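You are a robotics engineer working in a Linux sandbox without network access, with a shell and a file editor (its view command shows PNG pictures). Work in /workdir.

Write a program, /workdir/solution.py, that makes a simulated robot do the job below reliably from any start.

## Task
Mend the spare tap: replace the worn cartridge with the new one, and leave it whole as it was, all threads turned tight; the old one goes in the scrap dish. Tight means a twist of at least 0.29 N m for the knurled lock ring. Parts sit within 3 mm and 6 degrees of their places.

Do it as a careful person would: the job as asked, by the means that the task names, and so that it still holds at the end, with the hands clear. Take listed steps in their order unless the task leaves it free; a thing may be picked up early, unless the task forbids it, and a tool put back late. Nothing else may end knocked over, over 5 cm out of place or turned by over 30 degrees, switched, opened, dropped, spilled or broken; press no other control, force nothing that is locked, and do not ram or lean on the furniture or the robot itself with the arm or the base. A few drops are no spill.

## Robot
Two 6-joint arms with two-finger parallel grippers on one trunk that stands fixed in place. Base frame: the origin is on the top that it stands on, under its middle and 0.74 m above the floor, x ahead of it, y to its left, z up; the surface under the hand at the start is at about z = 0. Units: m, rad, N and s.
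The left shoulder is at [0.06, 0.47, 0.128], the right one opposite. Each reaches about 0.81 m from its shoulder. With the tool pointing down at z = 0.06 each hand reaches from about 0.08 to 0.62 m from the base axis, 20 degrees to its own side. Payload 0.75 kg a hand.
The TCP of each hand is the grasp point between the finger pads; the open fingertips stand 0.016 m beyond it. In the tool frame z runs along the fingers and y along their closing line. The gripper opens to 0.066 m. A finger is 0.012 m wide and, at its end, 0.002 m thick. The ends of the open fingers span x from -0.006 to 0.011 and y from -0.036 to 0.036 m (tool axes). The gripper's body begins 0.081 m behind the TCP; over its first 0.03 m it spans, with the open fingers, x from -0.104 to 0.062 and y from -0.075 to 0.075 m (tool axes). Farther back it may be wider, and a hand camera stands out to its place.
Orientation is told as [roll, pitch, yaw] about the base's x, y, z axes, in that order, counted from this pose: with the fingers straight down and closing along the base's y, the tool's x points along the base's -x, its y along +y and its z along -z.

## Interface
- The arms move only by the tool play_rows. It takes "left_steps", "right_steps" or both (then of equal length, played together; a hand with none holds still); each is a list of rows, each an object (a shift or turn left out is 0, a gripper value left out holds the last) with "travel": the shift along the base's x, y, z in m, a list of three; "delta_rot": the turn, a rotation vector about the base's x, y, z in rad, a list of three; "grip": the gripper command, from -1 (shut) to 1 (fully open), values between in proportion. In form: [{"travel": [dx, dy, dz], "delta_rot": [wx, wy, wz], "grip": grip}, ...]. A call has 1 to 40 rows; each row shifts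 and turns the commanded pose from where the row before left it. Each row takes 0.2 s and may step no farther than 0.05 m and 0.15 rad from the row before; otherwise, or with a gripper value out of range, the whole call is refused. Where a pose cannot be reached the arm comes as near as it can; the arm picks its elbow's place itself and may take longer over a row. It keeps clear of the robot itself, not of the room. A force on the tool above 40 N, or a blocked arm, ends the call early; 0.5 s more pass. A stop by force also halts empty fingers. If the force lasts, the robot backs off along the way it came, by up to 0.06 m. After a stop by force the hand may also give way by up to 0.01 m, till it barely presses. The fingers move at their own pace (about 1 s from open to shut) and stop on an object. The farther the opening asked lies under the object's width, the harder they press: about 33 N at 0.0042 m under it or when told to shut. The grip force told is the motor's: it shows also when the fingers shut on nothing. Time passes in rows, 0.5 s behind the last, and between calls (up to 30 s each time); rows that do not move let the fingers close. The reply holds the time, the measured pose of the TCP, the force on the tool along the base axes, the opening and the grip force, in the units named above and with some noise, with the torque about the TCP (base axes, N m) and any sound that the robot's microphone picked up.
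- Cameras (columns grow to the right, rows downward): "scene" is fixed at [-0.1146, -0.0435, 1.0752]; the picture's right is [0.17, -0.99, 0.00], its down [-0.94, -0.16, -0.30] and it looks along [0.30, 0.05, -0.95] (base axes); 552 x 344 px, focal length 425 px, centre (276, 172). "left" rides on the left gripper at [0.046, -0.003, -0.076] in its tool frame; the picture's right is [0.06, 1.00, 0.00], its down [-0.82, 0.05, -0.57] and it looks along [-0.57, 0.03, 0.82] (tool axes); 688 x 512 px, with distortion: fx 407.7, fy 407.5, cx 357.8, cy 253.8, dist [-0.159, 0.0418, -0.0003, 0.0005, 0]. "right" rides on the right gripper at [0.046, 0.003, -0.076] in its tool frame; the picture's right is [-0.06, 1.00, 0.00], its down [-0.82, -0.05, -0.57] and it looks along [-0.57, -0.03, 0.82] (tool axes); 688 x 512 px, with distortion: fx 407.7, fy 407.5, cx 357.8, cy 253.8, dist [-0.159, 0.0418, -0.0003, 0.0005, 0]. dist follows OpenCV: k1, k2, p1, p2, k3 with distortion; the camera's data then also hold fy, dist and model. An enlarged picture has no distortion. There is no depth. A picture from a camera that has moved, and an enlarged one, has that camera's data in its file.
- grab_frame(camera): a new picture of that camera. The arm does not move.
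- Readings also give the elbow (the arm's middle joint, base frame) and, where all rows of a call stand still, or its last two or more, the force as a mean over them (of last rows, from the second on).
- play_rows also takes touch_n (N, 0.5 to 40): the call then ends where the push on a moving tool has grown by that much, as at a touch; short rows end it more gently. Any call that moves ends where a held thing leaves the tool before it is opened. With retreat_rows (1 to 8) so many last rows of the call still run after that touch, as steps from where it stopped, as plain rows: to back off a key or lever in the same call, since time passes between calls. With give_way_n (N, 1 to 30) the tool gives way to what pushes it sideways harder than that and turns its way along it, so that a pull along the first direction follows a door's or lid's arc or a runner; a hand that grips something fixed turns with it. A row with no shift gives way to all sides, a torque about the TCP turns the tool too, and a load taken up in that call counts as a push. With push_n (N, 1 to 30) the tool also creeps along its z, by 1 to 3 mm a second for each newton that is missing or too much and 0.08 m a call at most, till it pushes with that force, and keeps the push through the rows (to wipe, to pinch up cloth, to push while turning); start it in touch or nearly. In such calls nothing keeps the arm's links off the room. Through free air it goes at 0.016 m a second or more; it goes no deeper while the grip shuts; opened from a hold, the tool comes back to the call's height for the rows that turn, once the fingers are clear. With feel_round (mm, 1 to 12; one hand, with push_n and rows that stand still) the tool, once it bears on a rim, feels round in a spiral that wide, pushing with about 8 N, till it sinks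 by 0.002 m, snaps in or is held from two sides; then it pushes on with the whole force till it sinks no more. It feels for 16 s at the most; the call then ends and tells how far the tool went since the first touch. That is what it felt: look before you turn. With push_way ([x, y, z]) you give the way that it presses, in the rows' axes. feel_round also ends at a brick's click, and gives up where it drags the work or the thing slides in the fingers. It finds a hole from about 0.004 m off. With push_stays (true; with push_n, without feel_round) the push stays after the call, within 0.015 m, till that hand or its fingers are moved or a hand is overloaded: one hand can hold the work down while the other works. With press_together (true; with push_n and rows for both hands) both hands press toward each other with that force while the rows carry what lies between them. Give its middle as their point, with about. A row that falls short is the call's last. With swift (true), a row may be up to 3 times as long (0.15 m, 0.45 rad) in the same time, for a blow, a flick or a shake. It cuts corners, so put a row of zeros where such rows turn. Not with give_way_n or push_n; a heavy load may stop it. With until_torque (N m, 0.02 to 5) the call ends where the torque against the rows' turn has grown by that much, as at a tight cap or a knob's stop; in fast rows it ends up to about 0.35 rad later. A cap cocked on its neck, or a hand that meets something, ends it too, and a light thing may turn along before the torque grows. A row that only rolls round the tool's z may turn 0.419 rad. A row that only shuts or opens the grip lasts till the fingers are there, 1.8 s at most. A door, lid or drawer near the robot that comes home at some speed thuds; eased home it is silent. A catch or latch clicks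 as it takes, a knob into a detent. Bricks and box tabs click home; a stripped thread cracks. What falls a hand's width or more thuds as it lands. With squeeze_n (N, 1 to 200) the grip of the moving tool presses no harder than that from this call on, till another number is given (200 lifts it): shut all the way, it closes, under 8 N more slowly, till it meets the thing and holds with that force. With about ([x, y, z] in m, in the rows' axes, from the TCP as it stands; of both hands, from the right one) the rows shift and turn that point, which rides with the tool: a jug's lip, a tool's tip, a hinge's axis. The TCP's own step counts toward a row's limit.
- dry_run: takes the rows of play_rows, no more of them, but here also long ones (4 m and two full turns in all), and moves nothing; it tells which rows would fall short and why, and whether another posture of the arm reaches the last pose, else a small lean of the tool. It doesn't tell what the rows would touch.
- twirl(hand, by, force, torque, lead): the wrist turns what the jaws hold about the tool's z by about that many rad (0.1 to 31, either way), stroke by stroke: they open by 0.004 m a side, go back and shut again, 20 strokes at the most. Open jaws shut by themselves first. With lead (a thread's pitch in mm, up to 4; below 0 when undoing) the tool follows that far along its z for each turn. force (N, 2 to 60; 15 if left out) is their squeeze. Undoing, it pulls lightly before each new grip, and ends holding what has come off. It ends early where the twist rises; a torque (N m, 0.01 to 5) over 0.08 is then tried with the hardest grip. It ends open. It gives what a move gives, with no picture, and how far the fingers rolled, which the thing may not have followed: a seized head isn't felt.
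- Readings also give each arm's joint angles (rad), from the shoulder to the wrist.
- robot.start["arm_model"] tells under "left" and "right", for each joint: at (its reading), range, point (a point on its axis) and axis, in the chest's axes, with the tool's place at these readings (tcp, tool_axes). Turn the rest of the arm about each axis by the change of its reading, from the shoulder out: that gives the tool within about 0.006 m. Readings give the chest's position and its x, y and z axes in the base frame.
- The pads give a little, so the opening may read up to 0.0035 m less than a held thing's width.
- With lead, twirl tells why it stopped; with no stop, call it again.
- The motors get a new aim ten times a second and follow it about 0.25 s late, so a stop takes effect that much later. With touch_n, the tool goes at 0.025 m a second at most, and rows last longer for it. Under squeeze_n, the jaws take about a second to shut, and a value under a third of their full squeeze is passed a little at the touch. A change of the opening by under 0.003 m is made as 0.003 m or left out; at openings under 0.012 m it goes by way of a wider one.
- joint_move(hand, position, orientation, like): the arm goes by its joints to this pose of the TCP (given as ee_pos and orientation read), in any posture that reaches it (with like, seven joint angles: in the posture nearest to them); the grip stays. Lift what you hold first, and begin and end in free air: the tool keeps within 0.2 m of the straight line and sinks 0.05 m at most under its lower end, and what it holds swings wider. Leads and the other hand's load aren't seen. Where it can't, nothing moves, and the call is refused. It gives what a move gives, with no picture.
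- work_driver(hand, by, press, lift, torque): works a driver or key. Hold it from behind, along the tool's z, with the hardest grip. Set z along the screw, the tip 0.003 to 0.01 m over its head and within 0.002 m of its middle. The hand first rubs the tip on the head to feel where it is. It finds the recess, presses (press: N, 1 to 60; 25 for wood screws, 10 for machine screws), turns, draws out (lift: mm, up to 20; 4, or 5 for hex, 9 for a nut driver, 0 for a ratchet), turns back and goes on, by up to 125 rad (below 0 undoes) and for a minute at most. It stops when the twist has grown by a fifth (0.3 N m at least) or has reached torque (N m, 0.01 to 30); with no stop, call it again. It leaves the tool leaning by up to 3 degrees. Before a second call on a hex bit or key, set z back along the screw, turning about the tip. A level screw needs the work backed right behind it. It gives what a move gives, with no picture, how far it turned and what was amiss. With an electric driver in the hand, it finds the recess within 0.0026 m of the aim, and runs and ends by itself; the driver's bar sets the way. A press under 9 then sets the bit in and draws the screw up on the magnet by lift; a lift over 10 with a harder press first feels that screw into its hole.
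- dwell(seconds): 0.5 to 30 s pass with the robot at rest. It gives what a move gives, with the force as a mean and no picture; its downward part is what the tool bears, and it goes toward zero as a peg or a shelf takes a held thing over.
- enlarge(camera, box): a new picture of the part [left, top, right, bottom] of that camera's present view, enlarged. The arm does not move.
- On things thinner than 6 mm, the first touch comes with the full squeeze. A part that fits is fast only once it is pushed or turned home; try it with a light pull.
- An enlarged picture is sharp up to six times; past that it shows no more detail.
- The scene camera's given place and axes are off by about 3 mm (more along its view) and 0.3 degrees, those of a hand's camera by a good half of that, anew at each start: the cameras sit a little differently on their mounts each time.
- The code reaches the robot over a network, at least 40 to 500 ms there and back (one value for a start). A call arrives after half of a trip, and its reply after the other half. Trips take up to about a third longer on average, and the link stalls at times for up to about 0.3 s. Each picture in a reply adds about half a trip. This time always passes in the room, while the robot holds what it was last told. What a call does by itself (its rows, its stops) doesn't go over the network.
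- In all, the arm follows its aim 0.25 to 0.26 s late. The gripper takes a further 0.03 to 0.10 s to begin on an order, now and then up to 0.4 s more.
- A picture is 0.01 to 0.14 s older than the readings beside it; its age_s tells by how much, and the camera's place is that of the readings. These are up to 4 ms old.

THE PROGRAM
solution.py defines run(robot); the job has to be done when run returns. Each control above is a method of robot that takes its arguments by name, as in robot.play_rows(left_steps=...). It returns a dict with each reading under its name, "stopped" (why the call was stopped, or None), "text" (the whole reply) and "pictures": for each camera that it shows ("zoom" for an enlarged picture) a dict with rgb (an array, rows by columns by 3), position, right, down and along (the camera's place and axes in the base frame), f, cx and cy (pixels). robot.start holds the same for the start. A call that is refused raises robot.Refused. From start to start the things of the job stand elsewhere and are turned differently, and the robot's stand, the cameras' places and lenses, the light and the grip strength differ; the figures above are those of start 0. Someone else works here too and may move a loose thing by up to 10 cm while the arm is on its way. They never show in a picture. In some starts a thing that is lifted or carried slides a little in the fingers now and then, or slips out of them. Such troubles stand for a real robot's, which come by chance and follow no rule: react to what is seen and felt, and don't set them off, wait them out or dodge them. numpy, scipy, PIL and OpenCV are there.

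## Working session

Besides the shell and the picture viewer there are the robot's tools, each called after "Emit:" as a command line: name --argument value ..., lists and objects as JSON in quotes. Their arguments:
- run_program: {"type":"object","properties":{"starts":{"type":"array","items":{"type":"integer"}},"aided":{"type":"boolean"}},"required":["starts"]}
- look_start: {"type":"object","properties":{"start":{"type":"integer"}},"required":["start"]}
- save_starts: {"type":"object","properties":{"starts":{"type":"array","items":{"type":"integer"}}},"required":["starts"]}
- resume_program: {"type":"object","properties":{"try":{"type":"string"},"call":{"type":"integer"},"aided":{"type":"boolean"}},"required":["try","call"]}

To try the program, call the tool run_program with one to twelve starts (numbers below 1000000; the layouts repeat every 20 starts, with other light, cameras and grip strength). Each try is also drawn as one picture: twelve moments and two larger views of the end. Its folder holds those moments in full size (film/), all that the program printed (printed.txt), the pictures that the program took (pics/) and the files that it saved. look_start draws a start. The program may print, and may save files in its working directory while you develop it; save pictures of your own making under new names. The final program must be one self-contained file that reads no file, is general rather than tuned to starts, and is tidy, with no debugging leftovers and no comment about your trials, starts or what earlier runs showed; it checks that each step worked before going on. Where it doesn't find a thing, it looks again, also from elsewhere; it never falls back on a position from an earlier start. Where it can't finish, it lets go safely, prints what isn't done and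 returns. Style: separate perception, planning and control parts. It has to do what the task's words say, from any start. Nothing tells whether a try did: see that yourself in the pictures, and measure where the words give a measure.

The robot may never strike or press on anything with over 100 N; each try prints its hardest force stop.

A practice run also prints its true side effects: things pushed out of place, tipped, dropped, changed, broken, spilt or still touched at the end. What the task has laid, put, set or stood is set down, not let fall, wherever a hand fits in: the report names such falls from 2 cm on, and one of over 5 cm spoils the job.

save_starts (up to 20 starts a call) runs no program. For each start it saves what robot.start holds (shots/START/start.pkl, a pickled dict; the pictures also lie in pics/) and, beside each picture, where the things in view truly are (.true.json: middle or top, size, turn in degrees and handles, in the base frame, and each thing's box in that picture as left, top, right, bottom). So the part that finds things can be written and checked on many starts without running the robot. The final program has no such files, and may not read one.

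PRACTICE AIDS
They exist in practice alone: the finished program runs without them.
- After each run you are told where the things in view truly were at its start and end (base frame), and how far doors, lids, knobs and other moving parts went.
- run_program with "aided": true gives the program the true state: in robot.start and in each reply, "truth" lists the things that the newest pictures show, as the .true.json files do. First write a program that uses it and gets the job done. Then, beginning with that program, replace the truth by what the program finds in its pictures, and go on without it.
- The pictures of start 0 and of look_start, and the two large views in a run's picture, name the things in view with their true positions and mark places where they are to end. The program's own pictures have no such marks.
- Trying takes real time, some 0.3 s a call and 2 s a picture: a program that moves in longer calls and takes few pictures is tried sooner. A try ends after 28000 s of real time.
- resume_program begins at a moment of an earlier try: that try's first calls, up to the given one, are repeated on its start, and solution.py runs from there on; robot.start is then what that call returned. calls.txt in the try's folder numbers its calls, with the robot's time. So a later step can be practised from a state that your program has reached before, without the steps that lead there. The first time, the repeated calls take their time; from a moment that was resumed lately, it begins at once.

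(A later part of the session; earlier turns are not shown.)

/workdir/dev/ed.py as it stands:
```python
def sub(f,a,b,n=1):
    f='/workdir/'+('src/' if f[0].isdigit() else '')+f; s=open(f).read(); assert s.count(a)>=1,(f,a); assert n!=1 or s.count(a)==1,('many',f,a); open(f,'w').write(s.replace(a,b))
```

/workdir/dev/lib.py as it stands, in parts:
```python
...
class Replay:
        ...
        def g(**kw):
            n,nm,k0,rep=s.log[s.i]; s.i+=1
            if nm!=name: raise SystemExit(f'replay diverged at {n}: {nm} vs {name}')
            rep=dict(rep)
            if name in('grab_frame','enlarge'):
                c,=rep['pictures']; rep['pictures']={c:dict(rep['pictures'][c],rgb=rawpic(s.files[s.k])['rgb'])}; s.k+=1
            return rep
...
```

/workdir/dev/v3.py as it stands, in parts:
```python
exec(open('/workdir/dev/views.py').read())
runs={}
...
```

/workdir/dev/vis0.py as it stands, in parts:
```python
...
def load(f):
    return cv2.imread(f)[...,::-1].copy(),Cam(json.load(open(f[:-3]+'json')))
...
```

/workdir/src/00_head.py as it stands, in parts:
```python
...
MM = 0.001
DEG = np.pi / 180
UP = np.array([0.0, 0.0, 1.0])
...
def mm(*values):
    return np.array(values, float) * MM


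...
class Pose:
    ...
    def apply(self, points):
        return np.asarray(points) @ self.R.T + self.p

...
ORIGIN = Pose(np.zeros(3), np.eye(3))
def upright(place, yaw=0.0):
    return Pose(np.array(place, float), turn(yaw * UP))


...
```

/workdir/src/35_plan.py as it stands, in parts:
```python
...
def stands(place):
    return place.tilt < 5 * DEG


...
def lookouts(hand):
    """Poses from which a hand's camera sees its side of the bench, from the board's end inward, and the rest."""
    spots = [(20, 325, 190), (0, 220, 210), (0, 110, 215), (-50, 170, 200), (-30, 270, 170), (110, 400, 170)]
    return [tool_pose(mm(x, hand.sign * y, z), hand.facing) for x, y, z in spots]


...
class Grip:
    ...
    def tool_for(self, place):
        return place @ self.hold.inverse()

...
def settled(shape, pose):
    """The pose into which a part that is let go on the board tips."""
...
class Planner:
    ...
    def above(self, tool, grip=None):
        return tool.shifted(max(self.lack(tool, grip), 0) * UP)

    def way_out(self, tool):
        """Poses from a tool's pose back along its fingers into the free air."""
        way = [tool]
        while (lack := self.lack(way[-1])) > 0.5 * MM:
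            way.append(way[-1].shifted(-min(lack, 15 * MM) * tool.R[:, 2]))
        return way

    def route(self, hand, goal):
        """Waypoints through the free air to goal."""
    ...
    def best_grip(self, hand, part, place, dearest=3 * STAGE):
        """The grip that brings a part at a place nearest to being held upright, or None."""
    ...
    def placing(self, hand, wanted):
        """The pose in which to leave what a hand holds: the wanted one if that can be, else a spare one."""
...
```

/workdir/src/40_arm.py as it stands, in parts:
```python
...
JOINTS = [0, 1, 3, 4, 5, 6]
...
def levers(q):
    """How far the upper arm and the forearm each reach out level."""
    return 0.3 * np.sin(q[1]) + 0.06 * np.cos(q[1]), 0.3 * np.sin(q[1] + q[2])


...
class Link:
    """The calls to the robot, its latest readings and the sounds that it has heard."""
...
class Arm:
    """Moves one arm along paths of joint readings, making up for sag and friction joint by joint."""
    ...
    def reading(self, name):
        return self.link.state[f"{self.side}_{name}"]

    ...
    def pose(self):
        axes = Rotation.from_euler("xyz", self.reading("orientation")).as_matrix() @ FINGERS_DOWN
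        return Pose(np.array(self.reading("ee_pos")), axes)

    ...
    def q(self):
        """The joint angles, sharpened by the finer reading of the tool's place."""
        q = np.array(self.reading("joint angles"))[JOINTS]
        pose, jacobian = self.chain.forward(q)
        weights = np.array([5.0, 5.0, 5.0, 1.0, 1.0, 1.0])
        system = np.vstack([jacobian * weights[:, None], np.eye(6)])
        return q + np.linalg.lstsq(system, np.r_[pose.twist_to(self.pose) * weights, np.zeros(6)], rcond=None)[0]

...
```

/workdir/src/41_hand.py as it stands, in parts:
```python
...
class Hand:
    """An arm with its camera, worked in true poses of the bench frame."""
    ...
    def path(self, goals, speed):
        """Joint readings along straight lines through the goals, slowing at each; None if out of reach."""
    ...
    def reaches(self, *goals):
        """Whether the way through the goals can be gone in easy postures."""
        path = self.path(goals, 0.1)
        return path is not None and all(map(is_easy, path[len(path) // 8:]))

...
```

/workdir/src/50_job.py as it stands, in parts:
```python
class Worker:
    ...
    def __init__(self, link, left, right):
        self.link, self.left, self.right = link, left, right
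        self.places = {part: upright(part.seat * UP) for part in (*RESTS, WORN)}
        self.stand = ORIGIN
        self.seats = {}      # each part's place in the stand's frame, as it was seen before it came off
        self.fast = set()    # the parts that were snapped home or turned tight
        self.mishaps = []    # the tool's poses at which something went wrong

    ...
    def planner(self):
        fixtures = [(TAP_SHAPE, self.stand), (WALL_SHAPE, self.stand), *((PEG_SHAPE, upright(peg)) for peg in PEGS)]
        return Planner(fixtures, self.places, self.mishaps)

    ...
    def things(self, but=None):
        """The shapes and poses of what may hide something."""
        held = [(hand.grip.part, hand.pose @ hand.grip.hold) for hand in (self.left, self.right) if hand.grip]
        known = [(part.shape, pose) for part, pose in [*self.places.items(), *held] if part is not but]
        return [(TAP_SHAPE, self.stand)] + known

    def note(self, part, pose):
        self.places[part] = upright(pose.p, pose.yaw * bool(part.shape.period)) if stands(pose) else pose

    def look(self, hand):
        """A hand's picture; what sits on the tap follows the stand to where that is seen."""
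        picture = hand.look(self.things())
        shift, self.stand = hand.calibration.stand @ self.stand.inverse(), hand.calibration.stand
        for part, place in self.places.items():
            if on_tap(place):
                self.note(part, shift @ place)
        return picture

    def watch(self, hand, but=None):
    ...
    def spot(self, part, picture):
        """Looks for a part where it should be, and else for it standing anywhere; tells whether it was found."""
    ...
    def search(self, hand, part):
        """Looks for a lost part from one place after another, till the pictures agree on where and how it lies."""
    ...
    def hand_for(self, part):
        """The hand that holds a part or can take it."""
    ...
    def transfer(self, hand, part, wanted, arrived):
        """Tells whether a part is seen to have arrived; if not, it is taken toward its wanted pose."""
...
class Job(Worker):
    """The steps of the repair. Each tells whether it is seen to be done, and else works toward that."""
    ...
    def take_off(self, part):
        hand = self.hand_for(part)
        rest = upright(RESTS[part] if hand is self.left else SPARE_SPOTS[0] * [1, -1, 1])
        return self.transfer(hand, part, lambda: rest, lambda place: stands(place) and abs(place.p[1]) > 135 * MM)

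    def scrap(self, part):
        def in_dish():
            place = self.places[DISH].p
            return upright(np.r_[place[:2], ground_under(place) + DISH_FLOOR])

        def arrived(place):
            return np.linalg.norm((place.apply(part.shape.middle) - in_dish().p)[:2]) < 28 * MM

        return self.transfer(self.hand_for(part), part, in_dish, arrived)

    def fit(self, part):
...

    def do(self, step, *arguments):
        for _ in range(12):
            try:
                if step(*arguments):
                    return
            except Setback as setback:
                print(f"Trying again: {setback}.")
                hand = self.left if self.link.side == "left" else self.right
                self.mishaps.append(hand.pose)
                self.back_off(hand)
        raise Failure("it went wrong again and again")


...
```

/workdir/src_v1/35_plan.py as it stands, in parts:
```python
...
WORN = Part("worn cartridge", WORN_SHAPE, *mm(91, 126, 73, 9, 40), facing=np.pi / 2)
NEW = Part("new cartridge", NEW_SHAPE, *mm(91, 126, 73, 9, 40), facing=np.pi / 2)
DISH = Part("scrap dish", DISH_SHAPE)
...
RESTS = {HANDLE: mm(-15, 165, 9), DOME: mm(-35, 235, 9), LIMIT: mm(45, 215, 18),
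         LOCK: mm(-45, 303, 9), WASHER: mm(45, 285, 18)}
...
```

```bash
cd /workdir && python3 - <<'E'
import sys; sys.path.insert(0,'/workdir/dev')
from ed import sub
sub('50_job.py','''        self.stand = ORIGIN
''','''        self.stand, self.picture = ORIGIN, None
''')
sub('50_job.py','''        picture = hand.look(self.things())
''','''        self.picture = hand.look(self.things())
''')
sub('50_job.py','''                self.note(part, shift @ place)
        return picture
''','''                self.note(part, shift @ place)
        return self.picture
''')
sub('50_job.py','''        def in_dish():
            place =''','''        def in_dish():
            if DISH in self.places and np.linalg.norm((hand.pose.p - self.places[DISH].p)[:2]) < 35 * MM:
                self.spot(DISH, self.picture)
            if DISH not in self.places:
                self.search(hand, DISH)
            place =''')
sub('50_job.py','''        return self.transfer(self.hand_for(part), part, in_dish, arrived)
''','''        hand = self.hand_for(part)
        return self.transfer(hand, part, in_dish, arrived)
''')
sub('50_job.py','''    def do(self, step, *arguments):
''','''    def do(self, step, *arguments):
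        self.mishaps = []
''')
E
cat > dev/sim.py <<'E'
exec(open('/workdir/dev/lib.py').read())
class Fake:
    class Refused(Exception): pass
    def __init__(s,n): s.start=pickle.load(open(f'/workdir/shots/{n}/start.pkl','rb'))
Arm.q=property(lambda a:a._q)
def make(near=False):
    link=Link(Fake(0)); bench=upright((0.173,-0.02,0) if near else (0.223,0.03,0)); hands=[]
    for side in ('left','right'):
        a=Arm(link,side); a._q=np.array(a.reading('joint angles'))[JOINTS]; h=Hand(a,bench); hands.append(h)
        a._q=h.path([lookouts(h)[0]],0.05)[-1]
    job=Job(link,*hands); job.places[NEW]=upright(mm(45,-185,9),30*DEG); job.places[DISH]=upright(mm(-55,-275,9)); return job
def go(job,h,*goals):
    p=h.path(goals,0.035); assert p is not None,'unreachable'
    Q=np.array(p); h.arm._q=p[-1]
    return f"rows {len(p)} dq {np.degrees(abs(np.diff(Q,axis=0)).max()) if len(p)>1 else 0:.0f} q5 {np.degrees(Q[:,4].min()):.0f} elbow {max(-levers(q)[0]*abs(np.sin(q[0])) for q in p)*1000:.0f}"
def T(t):
    d=-t.R[2]; return f"{np.round(t.p*1000).astype(int)} yaw {np.degrees(t.yaw):.0f} pitch {np.degrees(np.arctan2(d[0],d[2])):.0f} roll {np.degrees(np.arcsin(d[1])):.0f}"
def carry(job,part,wanted,quiet=False):
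    t0=time.time(); h=job.hand_for(part); pl=job.planner(); place=job.places[part]; g=pl.best_grip(h,part,place)
    if g is None: print('  NO GRIP',part,f'{time.time()-t0:.1f}s'); return None
    tool=g.tool_for(place); hov=pl.way_out(tool)[-1]; r=pl.route(h,hov); s=go(job,h,*r); go(job,h,tool)
    if not quiet: print(f'  {h.arm.side[0]} pick {part} w{g.width*1000:.0f} cost {g.cost:.0f} at',T(tool),'hover',round(hov.p[2]*1000),len(r),s,f'{time.time()-t0:.1f}s')
    h.grip=g; del job.places[part]; pl=job.planner(); go(job,h,pl.above(tool,g)); t0=time.time()
    target=pl.placing(h,wanted); rel=g.tool_for(target); hov=pl.above(rel,g); r=pl.route(h,hov); s=go(job,h,*r); go(job,h,rel)
    job.note(part,target if stands(target) else settled(part.shape,target)); h.grip=None; go(job,h,job.planner().way_out(rel)[-1])
    if not quiet: print(f'    put',T(rel),'hover',round(hov.p[2]*1000),len(r),s,f'tilt {np.degrees(target.tilt):.0f}->{np.degrees(job.places[part].tilt):.0f} fall {target.apply(part.shape.corners)[:,2].min()*1000-9:.0f}',f'{time.time()-t0:.1f}s')
    return np.linalg.norm(target.p-wanted.p)<1e-6
E
cat > dev/s1.py <<'E'
exec(open('/workdir/dev/sim.py').read())
for near in (False,True):
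    job=make(near); print('near',near,[[h.reaches(p) for p in lookouts(h)] for h in (job.left,job.right)])
    for p in RESTS: carry(job,p,upright(RESTS[p]),near)
    carry(job,WORN,upright(mm(-55,-275,13))); carry(job,NEW,upright(NEW.seat*UP))
    for p in reversed(RESTS): carry(job,p,upright(p.seat*UP))
E
OMP_NUM_THREADS=1 python3 dev/s1.py 2>&1 | tail -50
```

```text
near False [[True, True, True, True, True, True], [True, True, True, True, True, True]]
  l pick handle w43 cost 0 at [  0   0 174] yaw -20 pitch -0 roll -0 hover 200 2 rows 16 dq 14 q5 82 elbow 40 0.3s
    put [-15 165  31] yaw -20 pitch -0 roll -0 hover 80 4 rows 19 dq 9 q5 60 elbow -46 tilt 0->0 fall 0 0.1s
  l pick cover dome w56 cost 0 at [  0   0 145] yaw -90 pitch -0 roll -0 hover 191 3 rows 18 dq 7 q5 63 elbow -56 0.4s
    put [-35 235  45] yaw -90 pitch -0 roll -0 hover 94 2 rows 15 dq 11 q5 62 elbow 20 tilt 0->0 fall 0 0.1s
  l pick heat limit ring w30 cost 0 at [  0   0 152] yaw -90 pitch -0 roll -0 hover 191 2 rows 14 dq 10 q5 61 elbow -6 0.2s
    put [ 45 215  36] yaw -90 pitch -0 roll -0 hover 75 2 rows 14 dq 10 q5 59 elbow -37 tilt 0->0 fall 9 0.1s
  l pick lock ring w50 cost 0 at [  0   0 133] yaw -90 pitch -0 roll -0 hover 191 3 rows 16 dq 9 q5 63 elbow -45 0.2s
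    put [-45 303  29] yaw -90 pitch -0 roll -0 hover 78 2 rows 16 dq 11 q5 61 elbow 62 tilt 0->0 fall 0 0.1s
  l pick thrust ring w36 cost 0 at [  0   0 142] yaw -90 pitch -0 roll -0 hover 191 2 rows 15 dq 10 q5 62 elbow 44 0.2s
    put [ 45 285  34] yaw -90 pitch -0 roll -0 hover 74 2 rows 16 dq 10 q5 58 elbow -4 tilt 0->0 fall 9 0.1s
  r pick worn cartridge w19 cost 30 at [  0  -2 146] yaw 90 pitch 10 roll -0 hover 192 1 rows 14 dq 8 q5 78 elbow 17 2.9s
    put [ -55 -277   68] yaw 90 pitch 10 roll -0 hover 148 2 rows 15 dq 11 q5 65 elbow 62 tilt 0->0 fall 4 0.1s
  r pick new cartridge w9 cost 0 at [  45 -185   82] yaw 120 pitch -0 roll -0 hover 113 1 rows 10 dq 7 q5 60 elbow 24 0.3s
    put [  0   0 164] yaw 90 pitch -0 roll -0 hover 201 3 rows 15 dq 10 q5 83 elbow -88 tilt 0->0 fall 82 0.1s
  l pick thrust ring w36 cost 0 at [ 45 285  34] yaw -90 pitch -0 roll -0 hover 74 1 rows 1 dq 0 q5 58 elbow -4 0.1s
    put [  0   0 142] yaw -90 pitch -0 roll -0 hover 191 2 rows 16 dq 9 q5 61 elbow -9 tilt 0->0 fall 117 0.1s
  l pick lock ring w50 cost 0 at [-45 303  29] yaw -90 pitch -0 roll -0 hover 74 2 rows 16 dq 12 q5 60 elbow 60 0.2s
    put [  0   0 133] yaw -90 pitch -0 roll -0 hover 195 2 rows 17 dq 9 q5 63 elbow 47 tilt 0->0 fall 104 0.1s
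  l pick heat limit ring w30 cost 0 at [ 45 215  36] yaw -90 pitch -0 roll -0 hover 74 3 rows 17 dq 11 q5 59 elbow -37 0.2s
    put [  0   0 152] yaw -90 pitch -0 roll -0 hover 192 2 rows 15 dq 9 q5 63 elbow -44 tilt 0->0 fall 125 0.1s
  l pick cover dome w56 cost 0 at [-35 235  45] yaw -90 pitch -0 roll -0 hover 74 2 rows 15 dq 12 q5 58 elbow 10 0.2s
    put [  0   0 145] yaw -90 pitch -0 roll -0 hover 211 2 rows 15 dq 10 q5 66 elbow 4 tilt 0->0 fall 100 0.1s
  l pick handle w43 cost 0 at [-15 165  31] yaw -20 pitch -0 roll -0 hover 74 3 rows 18 dq 7 q5 59 elbow -49 0.2s
    put [  0   0 174] yaw -20 pitch -0 roll -0 hover 197 4 rows 19 dq 8 q5 65 elbow -52 tilt 0->0 fall 143 0.1s
near True [[True, True, True, True, True, True], [True, True, True, True, False, True]]
  r pick worn cartridge w9 cost 0 at [  0   0 164] yaw 90 pitch -0 roll -0 hover 191 1 rows 14 dq 9 q5 82 elbow 71 0.2s
Traceback (most recent call last):
  File "/workdir/dev/s1.py", line 5, in <module>
    carry(job,WORN,upright(mm(-55,-275,13))); carry(job,NEW,upright(NEW.seat*UP))
    ~~~~~^^^^^^^^^^^^^^^^^^^^^^^^^^^^^^^^^^^
  File "<string>", line 24, in carry
  File "/workdir/src/35_plan.py", line 290, in placing
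    return self.spare_placing(hand, wanted, relief)
           ~~~~~~~~~~~~~~~~~~^^^^^^^^^^^^^^^^^^^^^^
  File "/workdir/src/35_plan.py", line 315, in spare_placing
    raise Failure(f"there is no room to set the {grip.part} down")
Failure: there is no room to set the worn cartridge down
```

```bash
cd /workdir; ls; wc -l src/*.py dev/*.py; cat src/00_head.py src/10_model.py
```

```text
dev
old
pics
runs
shots
solution.py
src
src_v1
start0
   108 src/00_head.py
    43 src/10_model.py
   190 src/20_camera.py
   201 src/21_bench.py
   288 src/22_shape.py
    52 src/23_parts.py
    83 src/30_calib.py
   318 src/35_plan.py
   183 src/40_arm.py
   105 src/41_hand.py
   437 src/50_job.py
    14 src/90_run.py
     2 dev/_res.py
    17 dev/an1.py
    27 dev/an2.py
    21 dev/an3.py
    18 dev/b1.py
    14 dev/b2.py
    80 dev/ba.py
    44 dev/ba2.py
    36 dev/ba3.py
    47 dev/ba4.py
    34 dev/base0.py
     9 dev/c1.py
    13 dev/c2.py
     7 dev/c3.py
    15 dev/c4.py
    31 dev/cases.py
    47 dev/dims.py
    33 dev/drop.py
    26 dev/e1.py
    66 dev/e10.py
    74 dev/e11.py
    55 dev/e12.py
    16 dev/e13.py
    23 dev/e14.py
    26 dev/e15.py
    14 dev/e16.py
    12 dev/e17.py
    22 dev/e18.py
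    30 dev/e2.py
     8 dev/e20.py
    15 dev/e21.py
    40 dev/e3.py
    15 dev/e4.py
    32 dev/e5.py
    38 dev/e6.py
    47 dev/e7.py
    55 dev/e8.py
    64 dev/e9.py
     2 dev/ed.py
    36 dev/ex.py
    58 dev/fing.py
     2 dev/full.py
    11 dev/full2.py
    10 dev/g1.py
   127 dev/harness.py
    25 dev/kin.py
    11 dev/lg.py
    38 dev/lib.py
    12 dev/prof.py
    33 dev/rp.py
     6 dev/s1.py
    18 dev/show.py
    27 dev/sim.py
    30 dev/sm.py
    12 dev/t1.py
    15 dev/t2.py
     6 dev/t3.py
    15 dev/t4.py
    16 dev/t5.py
    14 dev/t6.py
     7 dev/t7.py
     7 dev/t8.py
    11 dev/top.py
    28 dev/tri.py
    36 dev/ts.py
     6 dev/v.py
    24 dev/v2.py
    14 dev/v3.py
    10 dev/views.py
    48 dev/vis0.py
  3910 total
"""Replace the cartridge of the spare tap.

The tap is taken apart from the top down, the cartridges are swapped and the
parts go back on in the order of the leaflet.

All places are given in the bench frame: its origin lies on the table under the
tap's axis, x points to the tap's back plate, y along the board to the pegs, z up.
"""
import contextlib
import copy
import functools
import itertools
from dataclasses import dataclass, replace

import cv2
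import numpy as np
from scipy.spatial import ConvexHull
from scipy.spatial.distance import cdist
from scipy.spatial.transform import Rotation

MM = 0.001
DEG = np.pi / 180
UP = np.array([0.0, 0.0, 1.0])
FINGERS_DOWN = np.diag([-1.0, 1.0, -1.0])


class Failure(Exception):
    """A step that cannot be finished."""


class Setback(Exception):
    """A step that went wrong and can be tried again."""


def mm(*values):
    return np.array(values, float) * MM


def unit(vectors):
    return vectors / (np.linalg.norm(vectors, axis=-1, keepdims=True) + 1e-12)


def turn(rotvec):
    return cv2.Rodrigues(np.array(rotvec, float))[0]


def rotvec_of(matrix):
    return Rotation.from_matrix(matrix).as_rotvec()


def wrap(angle, period=2 * np.pi):
    return (angle + period / 2) % period - period / 2


@dataclass
class Pose:
    """A place p and the axes R (as columns) of a frame."""
    p: np.ndarray
    R: np.ndarray

    def __matmul__(self, other):
        return Pose(self.p + self.R @ other.p, self.R @ other.R)

    def inverse(self):
        return Pose(-self.R.T @ self.p, self.R.T)

    def apply(self, points):
        return np.asarray(points) @ self.R.T + self.p

    def moved(self, twist):
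        """Shifted by twist[:3] and turned about its own place by twist[3:]."""
        return Pose(self.p + twist[:3], turn(twist[3:]) @ self.R)

    def shifted(self, shift):
        return Pose(self.p + shift, self.R)

    def twist_to(self, other):
        return np.r_[other.p - self.p, rotvec_of(other.R @ self.R.T)]

    def raised_to(self, height):
        return Pose(np.r_[self.p[:2], height], self.R)

    def turned(self, angle):
        """Turned about the upright through its own place."""
        return Pose(self.p, turn(angle * UP) @ self.R)

    @property
    def yaw(self):
        return np.arctan2(-self.R[0, 1], self.R[1, 1])

    @property
    def tilt(self):
        """The angle between its z and the upright."""
        return np.arccos(np.clip(self.R[2, 2], -1, 1))


ORIGIN = Pose(np.zeros(3), np.eye(3))


def upright(place, yaw=0.0):
    return Pose(np.array(place, float), turn(yaw * UP))


def tool_pose(place, yaw):
    """The tool at a place with its fingers straight down."""
    return Pose(np.array(place, float), turn(yaw * UP) @ FINGERS_DOWN)


# =============================================================================
# Shapes of the bench and the hand
# =============================================================================

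BOARD_TOP = 9 * MM
BOARD_X, BOARD_Y = mm(-115.1, 84.8), 335.4 * MM
PLATE_X, PLATE_Y, PLATE_TOP = mm(-55.1, 70), 109.5 * MM, 16.4 * MM
WALL_FRONT, WALL_TOP = 64.6 * MM, 108.6 * MM
BODY_DOTS = {"red": mm(12, 60, 86.9), "blue": mm(12, -60, 86.9)}

# A finger at full opening, in the tool frame: three edges at its tip with their free sides.
FULL_OPENING = 66 * MM
FINGER_REACH = 16 * MM
FINGER_EDGES = ((mm(8.15, 34.5, 16.1), mm(10.55, 39.8, 4.1), (1, 0, 1)),
                (mm(6.7, 33, 16.1), mm(-1.9, 33, 16.1), (0, -1, 0)),
                (mm(-1.9, 33, 16.1), mm(-8.7, 34.8, -4.9), (-0.3, -1, 0)))
# Corners of two convex pieces that cover a finger and its carriage in the hand's picture.
FINGER_HULLS = (mm((8, 33, 17), (8, 36, 17), (-3, 33, 17), (-22, 34, -40), (20, 66, -44), (0, 66, -44)),
                mm((20, 37, -44), (20, 66, -44), (-22, 34, -40), (10, 66, -62), (-22, 34, -62)))
# Cuts through a finger: z, then from and to which x, and from and to which y beyond half the opening.
FINGER_CUTS = mm((-75, -20, 20, 8, 28), (-50, -26, 28, 6, 28), (-5, -9, 12, 2, 10), (16, -3, 8, 0, 2))
# The gripper's rail, camera, motor, bracket and wrist: from and to which x, y and z.
HAND_BOXES = mm(((-21, 21), (-77, 77), (-100, -75)), ((20, 62), (-12, 12), (-95, -72)),
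                ((-40, 14), (-30, 30), (-137, -100)), ((-112, -40), (-26, 26), (-138, -97)),
                ((-37, 37), (-37, 37), (-230, -137)))
GAZE = np.array([-0.57, 0.0, 0.82])    # where a hand's camera looks, in the tool's axes
STEEP = 0.45    # the least downward part of that at which its picture shows the bench well


def ground_under(places):
    """The height of the stand's plate, the board or the table at each place."""
    x, y = places[..., 0], abs(places[..., 1])
    return np.select([(x > PLATE_X[0]) & (x < PLATE_X[1]) & (y < PLATE_Y),
                      (x > BOARD_X[0]) & (x < BOARD_X[1]) & (y < BOARD_Y)], [PLATE_TOP, BOARD_TOP], 0.0)


def surroundings(places):
    """The height to stay above at each place, for the leaflet behind the board and the basket beside it."""
    x, y = places[..., 0], places[..., 1]
    leaflet = np.clip((x - 100 * MM) / np.tan(20 * DEG), 0, 265 * MM) * (abs(y) < 305 * MM)
    return np.maximum(leaflet, 100 * MM * (y < -385 * MM) * (x > 40 * MM))
```

```bash
cd /workdir; cat src/35_plan.py
```

```text
# =============================================================================
# Planning
# =============================================================================

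PINCH = 9 * MM    # how far beyond the TCP the pads pinch


def across(height, width, step=15 * DEG, first=0.0):
    """Pinches across a part's axis: the pads' frame on the part, and what the gripper reads there."""
    return [(Pose(height * UP, spin @ turn(first * UP) @ FINGERS_DOWN), width) for spin in spins(2 * np.pi, step)]


@dataclass(frozen=True, eq=False)
class Part:
    """A thing of the job and how it is handled."""
    name: str
    shape: Shape
    seat: float = 0.0       # the height of its foot in the tap
    entry: float = 0.0      # the height of its foot at which it may first catch on the tap
    hold: float = 0.0       # how far over its foot the TCP takes it
    width: float = 0.0      # what the gripper reads on it
    opening: float = 0.0    # with which the fingers come down over it
    facing: float = 0.0     # the tool's yaw against its own
    facet: float = 15 * DEG    # the turn from one such grip to the next
    squeeze: float = 200    # N; a hard grip on the thrust ring would pinch the cartridge too
    pinches: tuple = ()     # where else it can be taken when it has fallen

    def __repr__(self):
        return self.name


LEVER = Pose(mm(-38, 0, 20.2), turn((0, 9 * DEG, 0)) @ FINGERS_DOWN)
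LEVER_PINCHES = [(LEVER @ Pose(np.zeros(3), turn((quarter * np.pi / 2, 0, 0))), width)
                 for quarter, width in enumerate(mm(19, 6, 19, 6))]
CARTRIDGE = dict(facing=np.pi / 2, facet=np.pi / 2, pinches=(*across(*mm(16, 33)), *across(*mm(46, 19))))

HANDLE = Part("handle", HANDLE_SHAPE, *mm(152, 170, 22, 43, 66), facing=-20 * DEG,
              pinches=(*across(*mm(7, 43)), *LEVER_PINCHES))
DOME = Part("cover dome", DOME_SHAPE, *mm(109, 139, 36, 56.2, 66), pinches=(*across(*mm(17, 56.2)),))
LIMIT = Part("heat limit ring", LIMIT_SHAPE, *mm(134, 150, 17.5, 30, 48))
LOCK = Part("lock ring", LOCK_SHAPE, *mm(113, 136, 20, 49.5, 66))
WASHER = Part("thrust ring", WASHER_SHAPE, *mm(126, 150, 15.5, 36, 52), squeeze=12)
WORN = Part("worn cartridge", WORN_SHAPE, *mm(91, 126, 73, 9, 40), **CARTRIDGE)
NEW = Part("new cartridge", NEW_SHAPE, *mm(91, 126, 73, 9, 40), **CARTRIDGE)
DISH = Part("scrap dish", DISH_SHAPE)

# What covers the cartridge, from the top down, and where each part waits meanwhile.
RESTS = {HANDLE: mm(-15, 165, 9), DOME: mm(-35, 235, 9), LIMIT: mm(45, 215, 18),
         LOCK: mm(-45, 303, 9), WASHER: mm(45, 285, 18)}
SPARE_SPOTS = mm(*itertools.product(range(-75, 16, 30), range(150, 301, 25), [9]))
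SNAPS = {DOME: mm(36, 40), HANDLE: mm(14, 23)}    # the opening with which the fingertips press them home, and where

DISH_FLOOR = 4 * MM
THREAD_PITCH, THREAD_LENGTH = 2 * MM, 6 * MM
STROKE_FROM, STROKE = -145 * DEG, 225 * DEG
SLOW_ROLL = 0.1    # rad a row
FREE, SEATED = 0.16, 0.23    # N m as read: a little and well over what the free thread takes
TIGHT = 0.42       # N m as read: 0.29, the wrist's own friction and a margin


def on_tap(place):
    return place.p[2] > 60 * MM and np.linalg.norm(place.p[:2]) < 35 * MM


def on_peg(place):
    return np.linalg.norm((PEGS - place.p)[:, :2], axis=1).min() < 8 * MM


def stands(place):
    return place.tilt < 5 * DEG


def is_at(part, place, target, loose):
    """Whether a part stands at its target, or up to loose above it."""
    miss = place.p - target.p
    miss[2] -= np.clip(miss[2], 0, loose)
    turned = wrap(place.yaw - target.yaw, part.shape.period) if part.shape.period else 0.0
    return stands(place) and np.linalg.norm(miss) < 3.5 * MM and abs(turned) < 6 * DEG


def lookouts(hand):
    """Poses from which a hand's camera sees its side of the bench, from the board's end inward, and the rest."""
    spots = [(20, 325, 190), (0, 220, 210), (0, 110, 215), (-50, 170, 200), (-30, 270, 170), (110, 400, 170)]
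    return [tool_pose(mm(x, hand.sign * y, z), hand.facing) for x, y, z in spots]


def box_points(ranges, step):
    ticks = [np.linspace(low, high, int((high - low) / step) + 2) for low, high in ranges]
    return np.stack(np.meshgrid(*ticks), -1).reshape(-1, 3)


def finger_cuts(depths):
    return np.stack([np.interp(depths, FINGER_CUTS[:, 0], column) for column in FINGER_CUTS.T[1:]], -1)


@functools.cache
def hand_points(opening):
    """Points that fill the hand in the tool's frame, with a margin round its body."""
    depths = np.linspace(FINGER_CUTS[0, 0], FINGER_REACH, 20)
    finger = np.vstack([box_points((cut[:2], cut[2:] + opening / 2, (z, z)), 6 * MM)
                        for z, cut in zip(depths, finger_cuts(depths))])
    return np.vstack([finger, finger * [1, -1, 1], *(box_points(box + mm(-5, 5), 8 * MM) for box in HAND_BOXES)])


# The tool's axes for leans of up to 60 degrees, and how far each of them leans.
LEAN_ANGLES = np.array([lean for lean in lattice(60 * DEG, 5 * DEG) if np.linalg.norm(lean) < 61 * DEG])
LEANS = np.array([turn(lean) @ FINGERS_DOWN for lean in LEAN_ANGLES])
STAGE = 200    # the cost of each quarter turn that a part still needs; a degree of lean costs about 1


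@functools.cache
def hand_levels(opening):
    """The height of the hand's lowest point over the TCP, for each of the leans."""
    return (hand_points(opening) @ LEANS[:, 2].T).min(0)


@dataclass(frozen=True, eq=False)
class Grip:
    """How a part is held: its pose in the tool's frame, the gripper's reading, and the opening that frees it."""
    part: Part
    hold: Pose
    width: float
    opening: float
    oddness: float = 0.0    # the cost of its being unlike the usual grip

    def tool_for(self, place):
        return place @ self.hold.inverse()

    def fits(self):
        """Whether the pads are the first to meet the part."""
        x, y, z = self.hold.apply(self.part.shape.points).T
        low, high, inner, _ = finger_cuts(z).T
        between = (z < FINGER_REACH + 2 * MM) & (x > low - 2 * MM) & (x < high + 2 * MM)
        return z.min() > -60 * MM and (abs(y) - inner)[between].max() < self.width / 2 + 2.5 * MM

    def ways_down(self):
        """For each lean of the tool, the cost of leaving the part on level ground so, and its fall."""
        shape, ups = self.part.shape, LEANS[:, 2]
        falls = np.maximum((self.hold.apply(shape.corners) @ ups.T).min(0) - hand_levels(self.opening) - MM, 0)
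        rests, misses = shape.nearest_rest(-ups @ self.hold.R)
        risks = misses / shape.leeways[rests]
        costs = (STAGE * np.round(1 + shape.downs[rests, 2]) + 40 * risks ** 2 + 3 * falls / MM
                 + 0.5 * np.linalg.norm(LEAN_ANGLES, axis=1) / DEG)
        return np.where((risks < 1) & (falls < 8 * MM), costs, np.inf), falls

    def cost(self):
        return self.oddness + self.ways_down()[0].min() if self.fits() else np.inf


@functools.cache
def grips_of(part):
    """Every pinch of a part, with the fingers coming from all round."""
    usual, grips = across(part.hold - PINCH, part.width, part.facet, part.facing), []
    for index, (pads, width) in enumerate((*usual, *part.pinches)):
        if index < len(usual):
            opening, oddness = part.opening, 0.15 * abs(wrap(pads.yaw - part.facing, part.shape.period or 1e-9)) / DEG
        else:
            opening, oddness = min(width + 22 * MM, FULL_OPENING), 25
        for pitch in np.arange(0, 360, 10) * DEG:
            tool = pads @ Pose(np.zeros(3), turn((0, pitch, 0))) @ upright(-PINCH * UP)
            grips.append(Grip(part, tool.inverse(), width, opening, oddness))
    return grips


def settled(shape, pose):
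    """The pose into which a part that is let go on the board tips."""
    rest = shape.downs[shape.nearest_rest(-pose.R[2:])[0][0]]
    if shape.period < 2 * np.pi:
        rest = turn(np.arctan2(-pose.R[2, 1], -pose.R[2, 0]) * UP) @ rest
    axes = Rotation.align_vectors([-UP], [pose.R @ rest])[0].as_matrix() @ pose.R
    return shape.on_ground(axes).shifted(np.r_[pose.apply(shape.middle)[:2], BOARD_TOP])


class Relief:
    """A map of how high things reach over the bench."""
    CELL, CORNER, SIZE = 2 * MM, mm(-400, -700), np.array([400, 700])

    def __init__(self, heights):
        self.heights = np.float32(heights)

    @classmethod
    @functools.cache
    def bare(cls):
        places = cls.CORNER + cls.CELL * np.moveaxis(np.indices(cls.SIZE), 0, -1)
        return cls(np.maximum(ground_under(places), surroundings(places)))

    def cells(self, points):
        return tuple(np.clip(np.round((points[:, :2] - self.CORNER) / self.CELL), 0, self.SIZE - 1).astype(int).T)

    def grown(self, margin):
        return Relief(cv2.dilate(self.heights, np.ones(2 * [2 * round(margin / self.CELL) + 1])))

    def including(self, things, margin=CELL):
        """The map with the things (shape, pose) on it, each grown sideways by margin."""
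        added = Relief(np.zeros(self.SIZE))
        for shape, pose in things:
            points = pose.apply(shape.points)
            np.maximum.at(added.heights, self.cells(points), np.float32(points[:, 2]))
        return Relief(np.maximum(self.heights, added.grown(margin).heights))

    def depth(self, points):
        """How far the points would have to rise to be clear."""
        return (self.heights[self.cells(points)] - points[:, 2]).max()


class Planner:
    """Chooses grips, places and ways that keep clear of all that is known to be on the bench."""
    CLEARANCE, LOWEST_WAY, GRAZE = 9 * MM, 49 * MM, 1.5 * MM
    NUDGE = 100 * MM    # how far someone may have moved a loose thing

    def __init__(self, fixtures, places, mishaps):
        self.places, self.mishaps = places, mishaps
        self.fixed = Relief.bare().including(fixtures)
        loose = [(part.shape, place) for part, place in places.items() if not on_tap(place)]
        heights = self.relief().grown(14 * MM).including(loose, self.NUDGE).heights
        self.airspace = Relief(np.maximum(heights, self.LOWEST_WAY) + self.CLEARANCE)

    def relief(self, but=None):
        return self.fixed.including([(part.shape, place) for part, place in self.places.items() if part is not but])

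    def lack(self, tool, grip=None):
        """How far a tool's pose lies under the free air, for the hand and what it may hold."""
        body = [hand_points(FULL_OPENING), hand_points(FULL_OPENING / 2), hand_points(0.0)]
        if grip:
            body.append(grip.hold.apply(grip.part.shape.points))
        return self.airspace.depth(tool.apply(np.vstack(body)))

    def above(self, tool, grip=None):
        return tool.shifted(max(self.lack(tool, grip), 0) * UP)

    def way_out(self, tool):
        """Poses from a tool's pose back along its fingers into the free air."""
        way = [tool]
        while (lack := self.lack(way[-1])) > 0.5 * MM:
            way.append(way[-1].shifted(-min(lack, 15 * MM) * tool.R[:, 2]))
        return way

    def route(self, hand, goal):
        """Waypoints through the free air to goal."""
        start = hand.pose
        poses = [self.above(hand.between(start, goal, share), hand.grip) for share in np.linspace(0, 1, 25)]
        heights, corners = np.array([pose.p[2] for pose in poses]), [0]
        while (i := corners[-1]) < len(poses) - 1:
            corners.append(max(j for j in range(i + 1, len(poses))
                               if (np.linspace(heights[i], heights[j], j - i + 1) > heights[i:j + 1] - 2 * MM).all()))
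        waypoints = [start]
        for pose in (poses[i] for i in corners):
            if min(np.linalg.norm(pose.twist_to(end) * [1, 1, 1, 0.1, 0.1, 0.1]) for end in (waypoints[-1], goal)) > 4 * MM:
                waypoints.append(pose)
        return waypoints[1:] + [goal]

    def allows(self, hand, grip, place, relief):
        """Whether the hand can take or leave a part at a place with a grip."""
        tool, body = grip.tool_for(place), hand_points(grip.opening)
        if relief.depth(tool.apply(body)) > self.GRAZE or not hand.can_be_at(tool):
            return False
        way = self.way_out(tool)
        return (all(relief.depth(pose.apply(body)) < self.GRAZE for pose in way)
                and hand.reaches(*self.route(hand, way[-1]), tool, self.above(tool, grip)))

    def awkwardness(self, hand, tool):
        """The cost of a tool's pose: for its lean, its yaw, and what has gone wrong there before."""
        misses = [np.linalg.norm(tool.twist_to(mishap) * [1, 1, 0.3, 0.07, 0.07, 0.07]) for mishap in self.mishaps]
        return ((0.7 * (np.pi - tool.tilt) + 0.1 * abs(wrap(tool.yaw - hand.facing))) / DEG
                + 60 * sum(miss < 30 * MM for miss in misses))

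    def best_grip(self, hand, part, place, dearest=3 * STAGE):
        """The grip that brings a part at a place nearest to being held upright, or None."""
        options, relief = [], self.relief(but=part)
        for grip in grips_of(part):
            down = grip.hold.R @ -place.R[2]
            if down[2] > np.cos(55 * DEG) and down @ GAZE > STEEP and grip.cost < dearest:
                options.append((grip.cost + self.awkwardness(hand, grip.tool_for(place)), grip))
        options.sort(key=lambda option: option[0])
        return next((grip for cost, grip in options if cost < dearest and self.allows(hand, grip, place, relief)), None)

    def placing(self, hand, wanted):
        """The pose in which to leave what a hand holds: the wanted one if that can be, else a spare one."""
        grip, relief = hand.grip, self.relief()
        period = grip.part.shape.period
        first = 0.0 if period else hand.facing - grip.tool_for(wanted).yaw
        targets = [wanted.turned(first + angle) for angle in np.arange(0, 2 * np.pi - 1e-6, period or 15 * DEG)]
        loose = [(part.shape, place) for part, place in self.places.items() if not on_tap(place)]
        room = Relief.bare().including(loose, 6 * MM)
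        for target in sorted(targets, key=lambda pose: self.awkwardness(hand, grip.tool_for(pose))):
            if (grip.tool_for(target).tilt > 155 * DEG and room.depth(target.apply(grip.part.shape.points)) < self.GRAZE
                    and self.allows(hand, grip, target, relief)):
                return target
        return self.spare_placing(hand, wanted, relief)

    def spare_placing(self, hand, near, relief):
        """A pose on the board from which the part can be taken better than it is held now."""
        grip, shape, room = hand.grip, hand.grip.part.shape, relief.grown(10 * MM)
        (costs, falls), leans = grip.ways_down(), []
        for i in np.argsort(costs)[:np.isfinite(costs).sum()]:
            if len(leans) < 6 and all(np.linalg.norm(LEAN_ANGLES[i] - LEAN_ANGLES[j]) > 9 * DEG for j in leans):
                leans.append(i)
        options = []
        for i, spin, spot in itertools.product(leans, spins(2 * np.pi, 30 * DEG), SPARE_SPOTS * [1, hand.sign, 1]):
            target = shape.on_ground(spin @ LEANS[i] @ grip.hold.R).shifted(spot + falls[i] * UP)
            cost = costs[i] + 0.3 * self.awkwardness(hand, grip.tool_for(target)) + np.linalg.norm(spot - near.p) / (10 * MM)
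            options.append((cost, STAGE * (costs[i] // STAGE) or 25, target))
        options.sort(key=lambda option: option[0])
        possible = ((dearest, target) for _, dearest, target in options
                    if room.depth(target.apply(shape.points)) < self.GRAZE
                    and room.depth(settled(shape, target).apply(shape.points)) < self.GRAZE
                    and self.allows(hand, grip, target, relief))
        targets = []
        for dearest, target in itertools.islice(possible, 25):
            if self.best_grip(hand, grip.part, settled(shape, target), dearest):
                return target
            targets.append(target)
        if not targets:
            raise Failure(f"there is no room to set the {grip.part} down")
        return targets[0]
```

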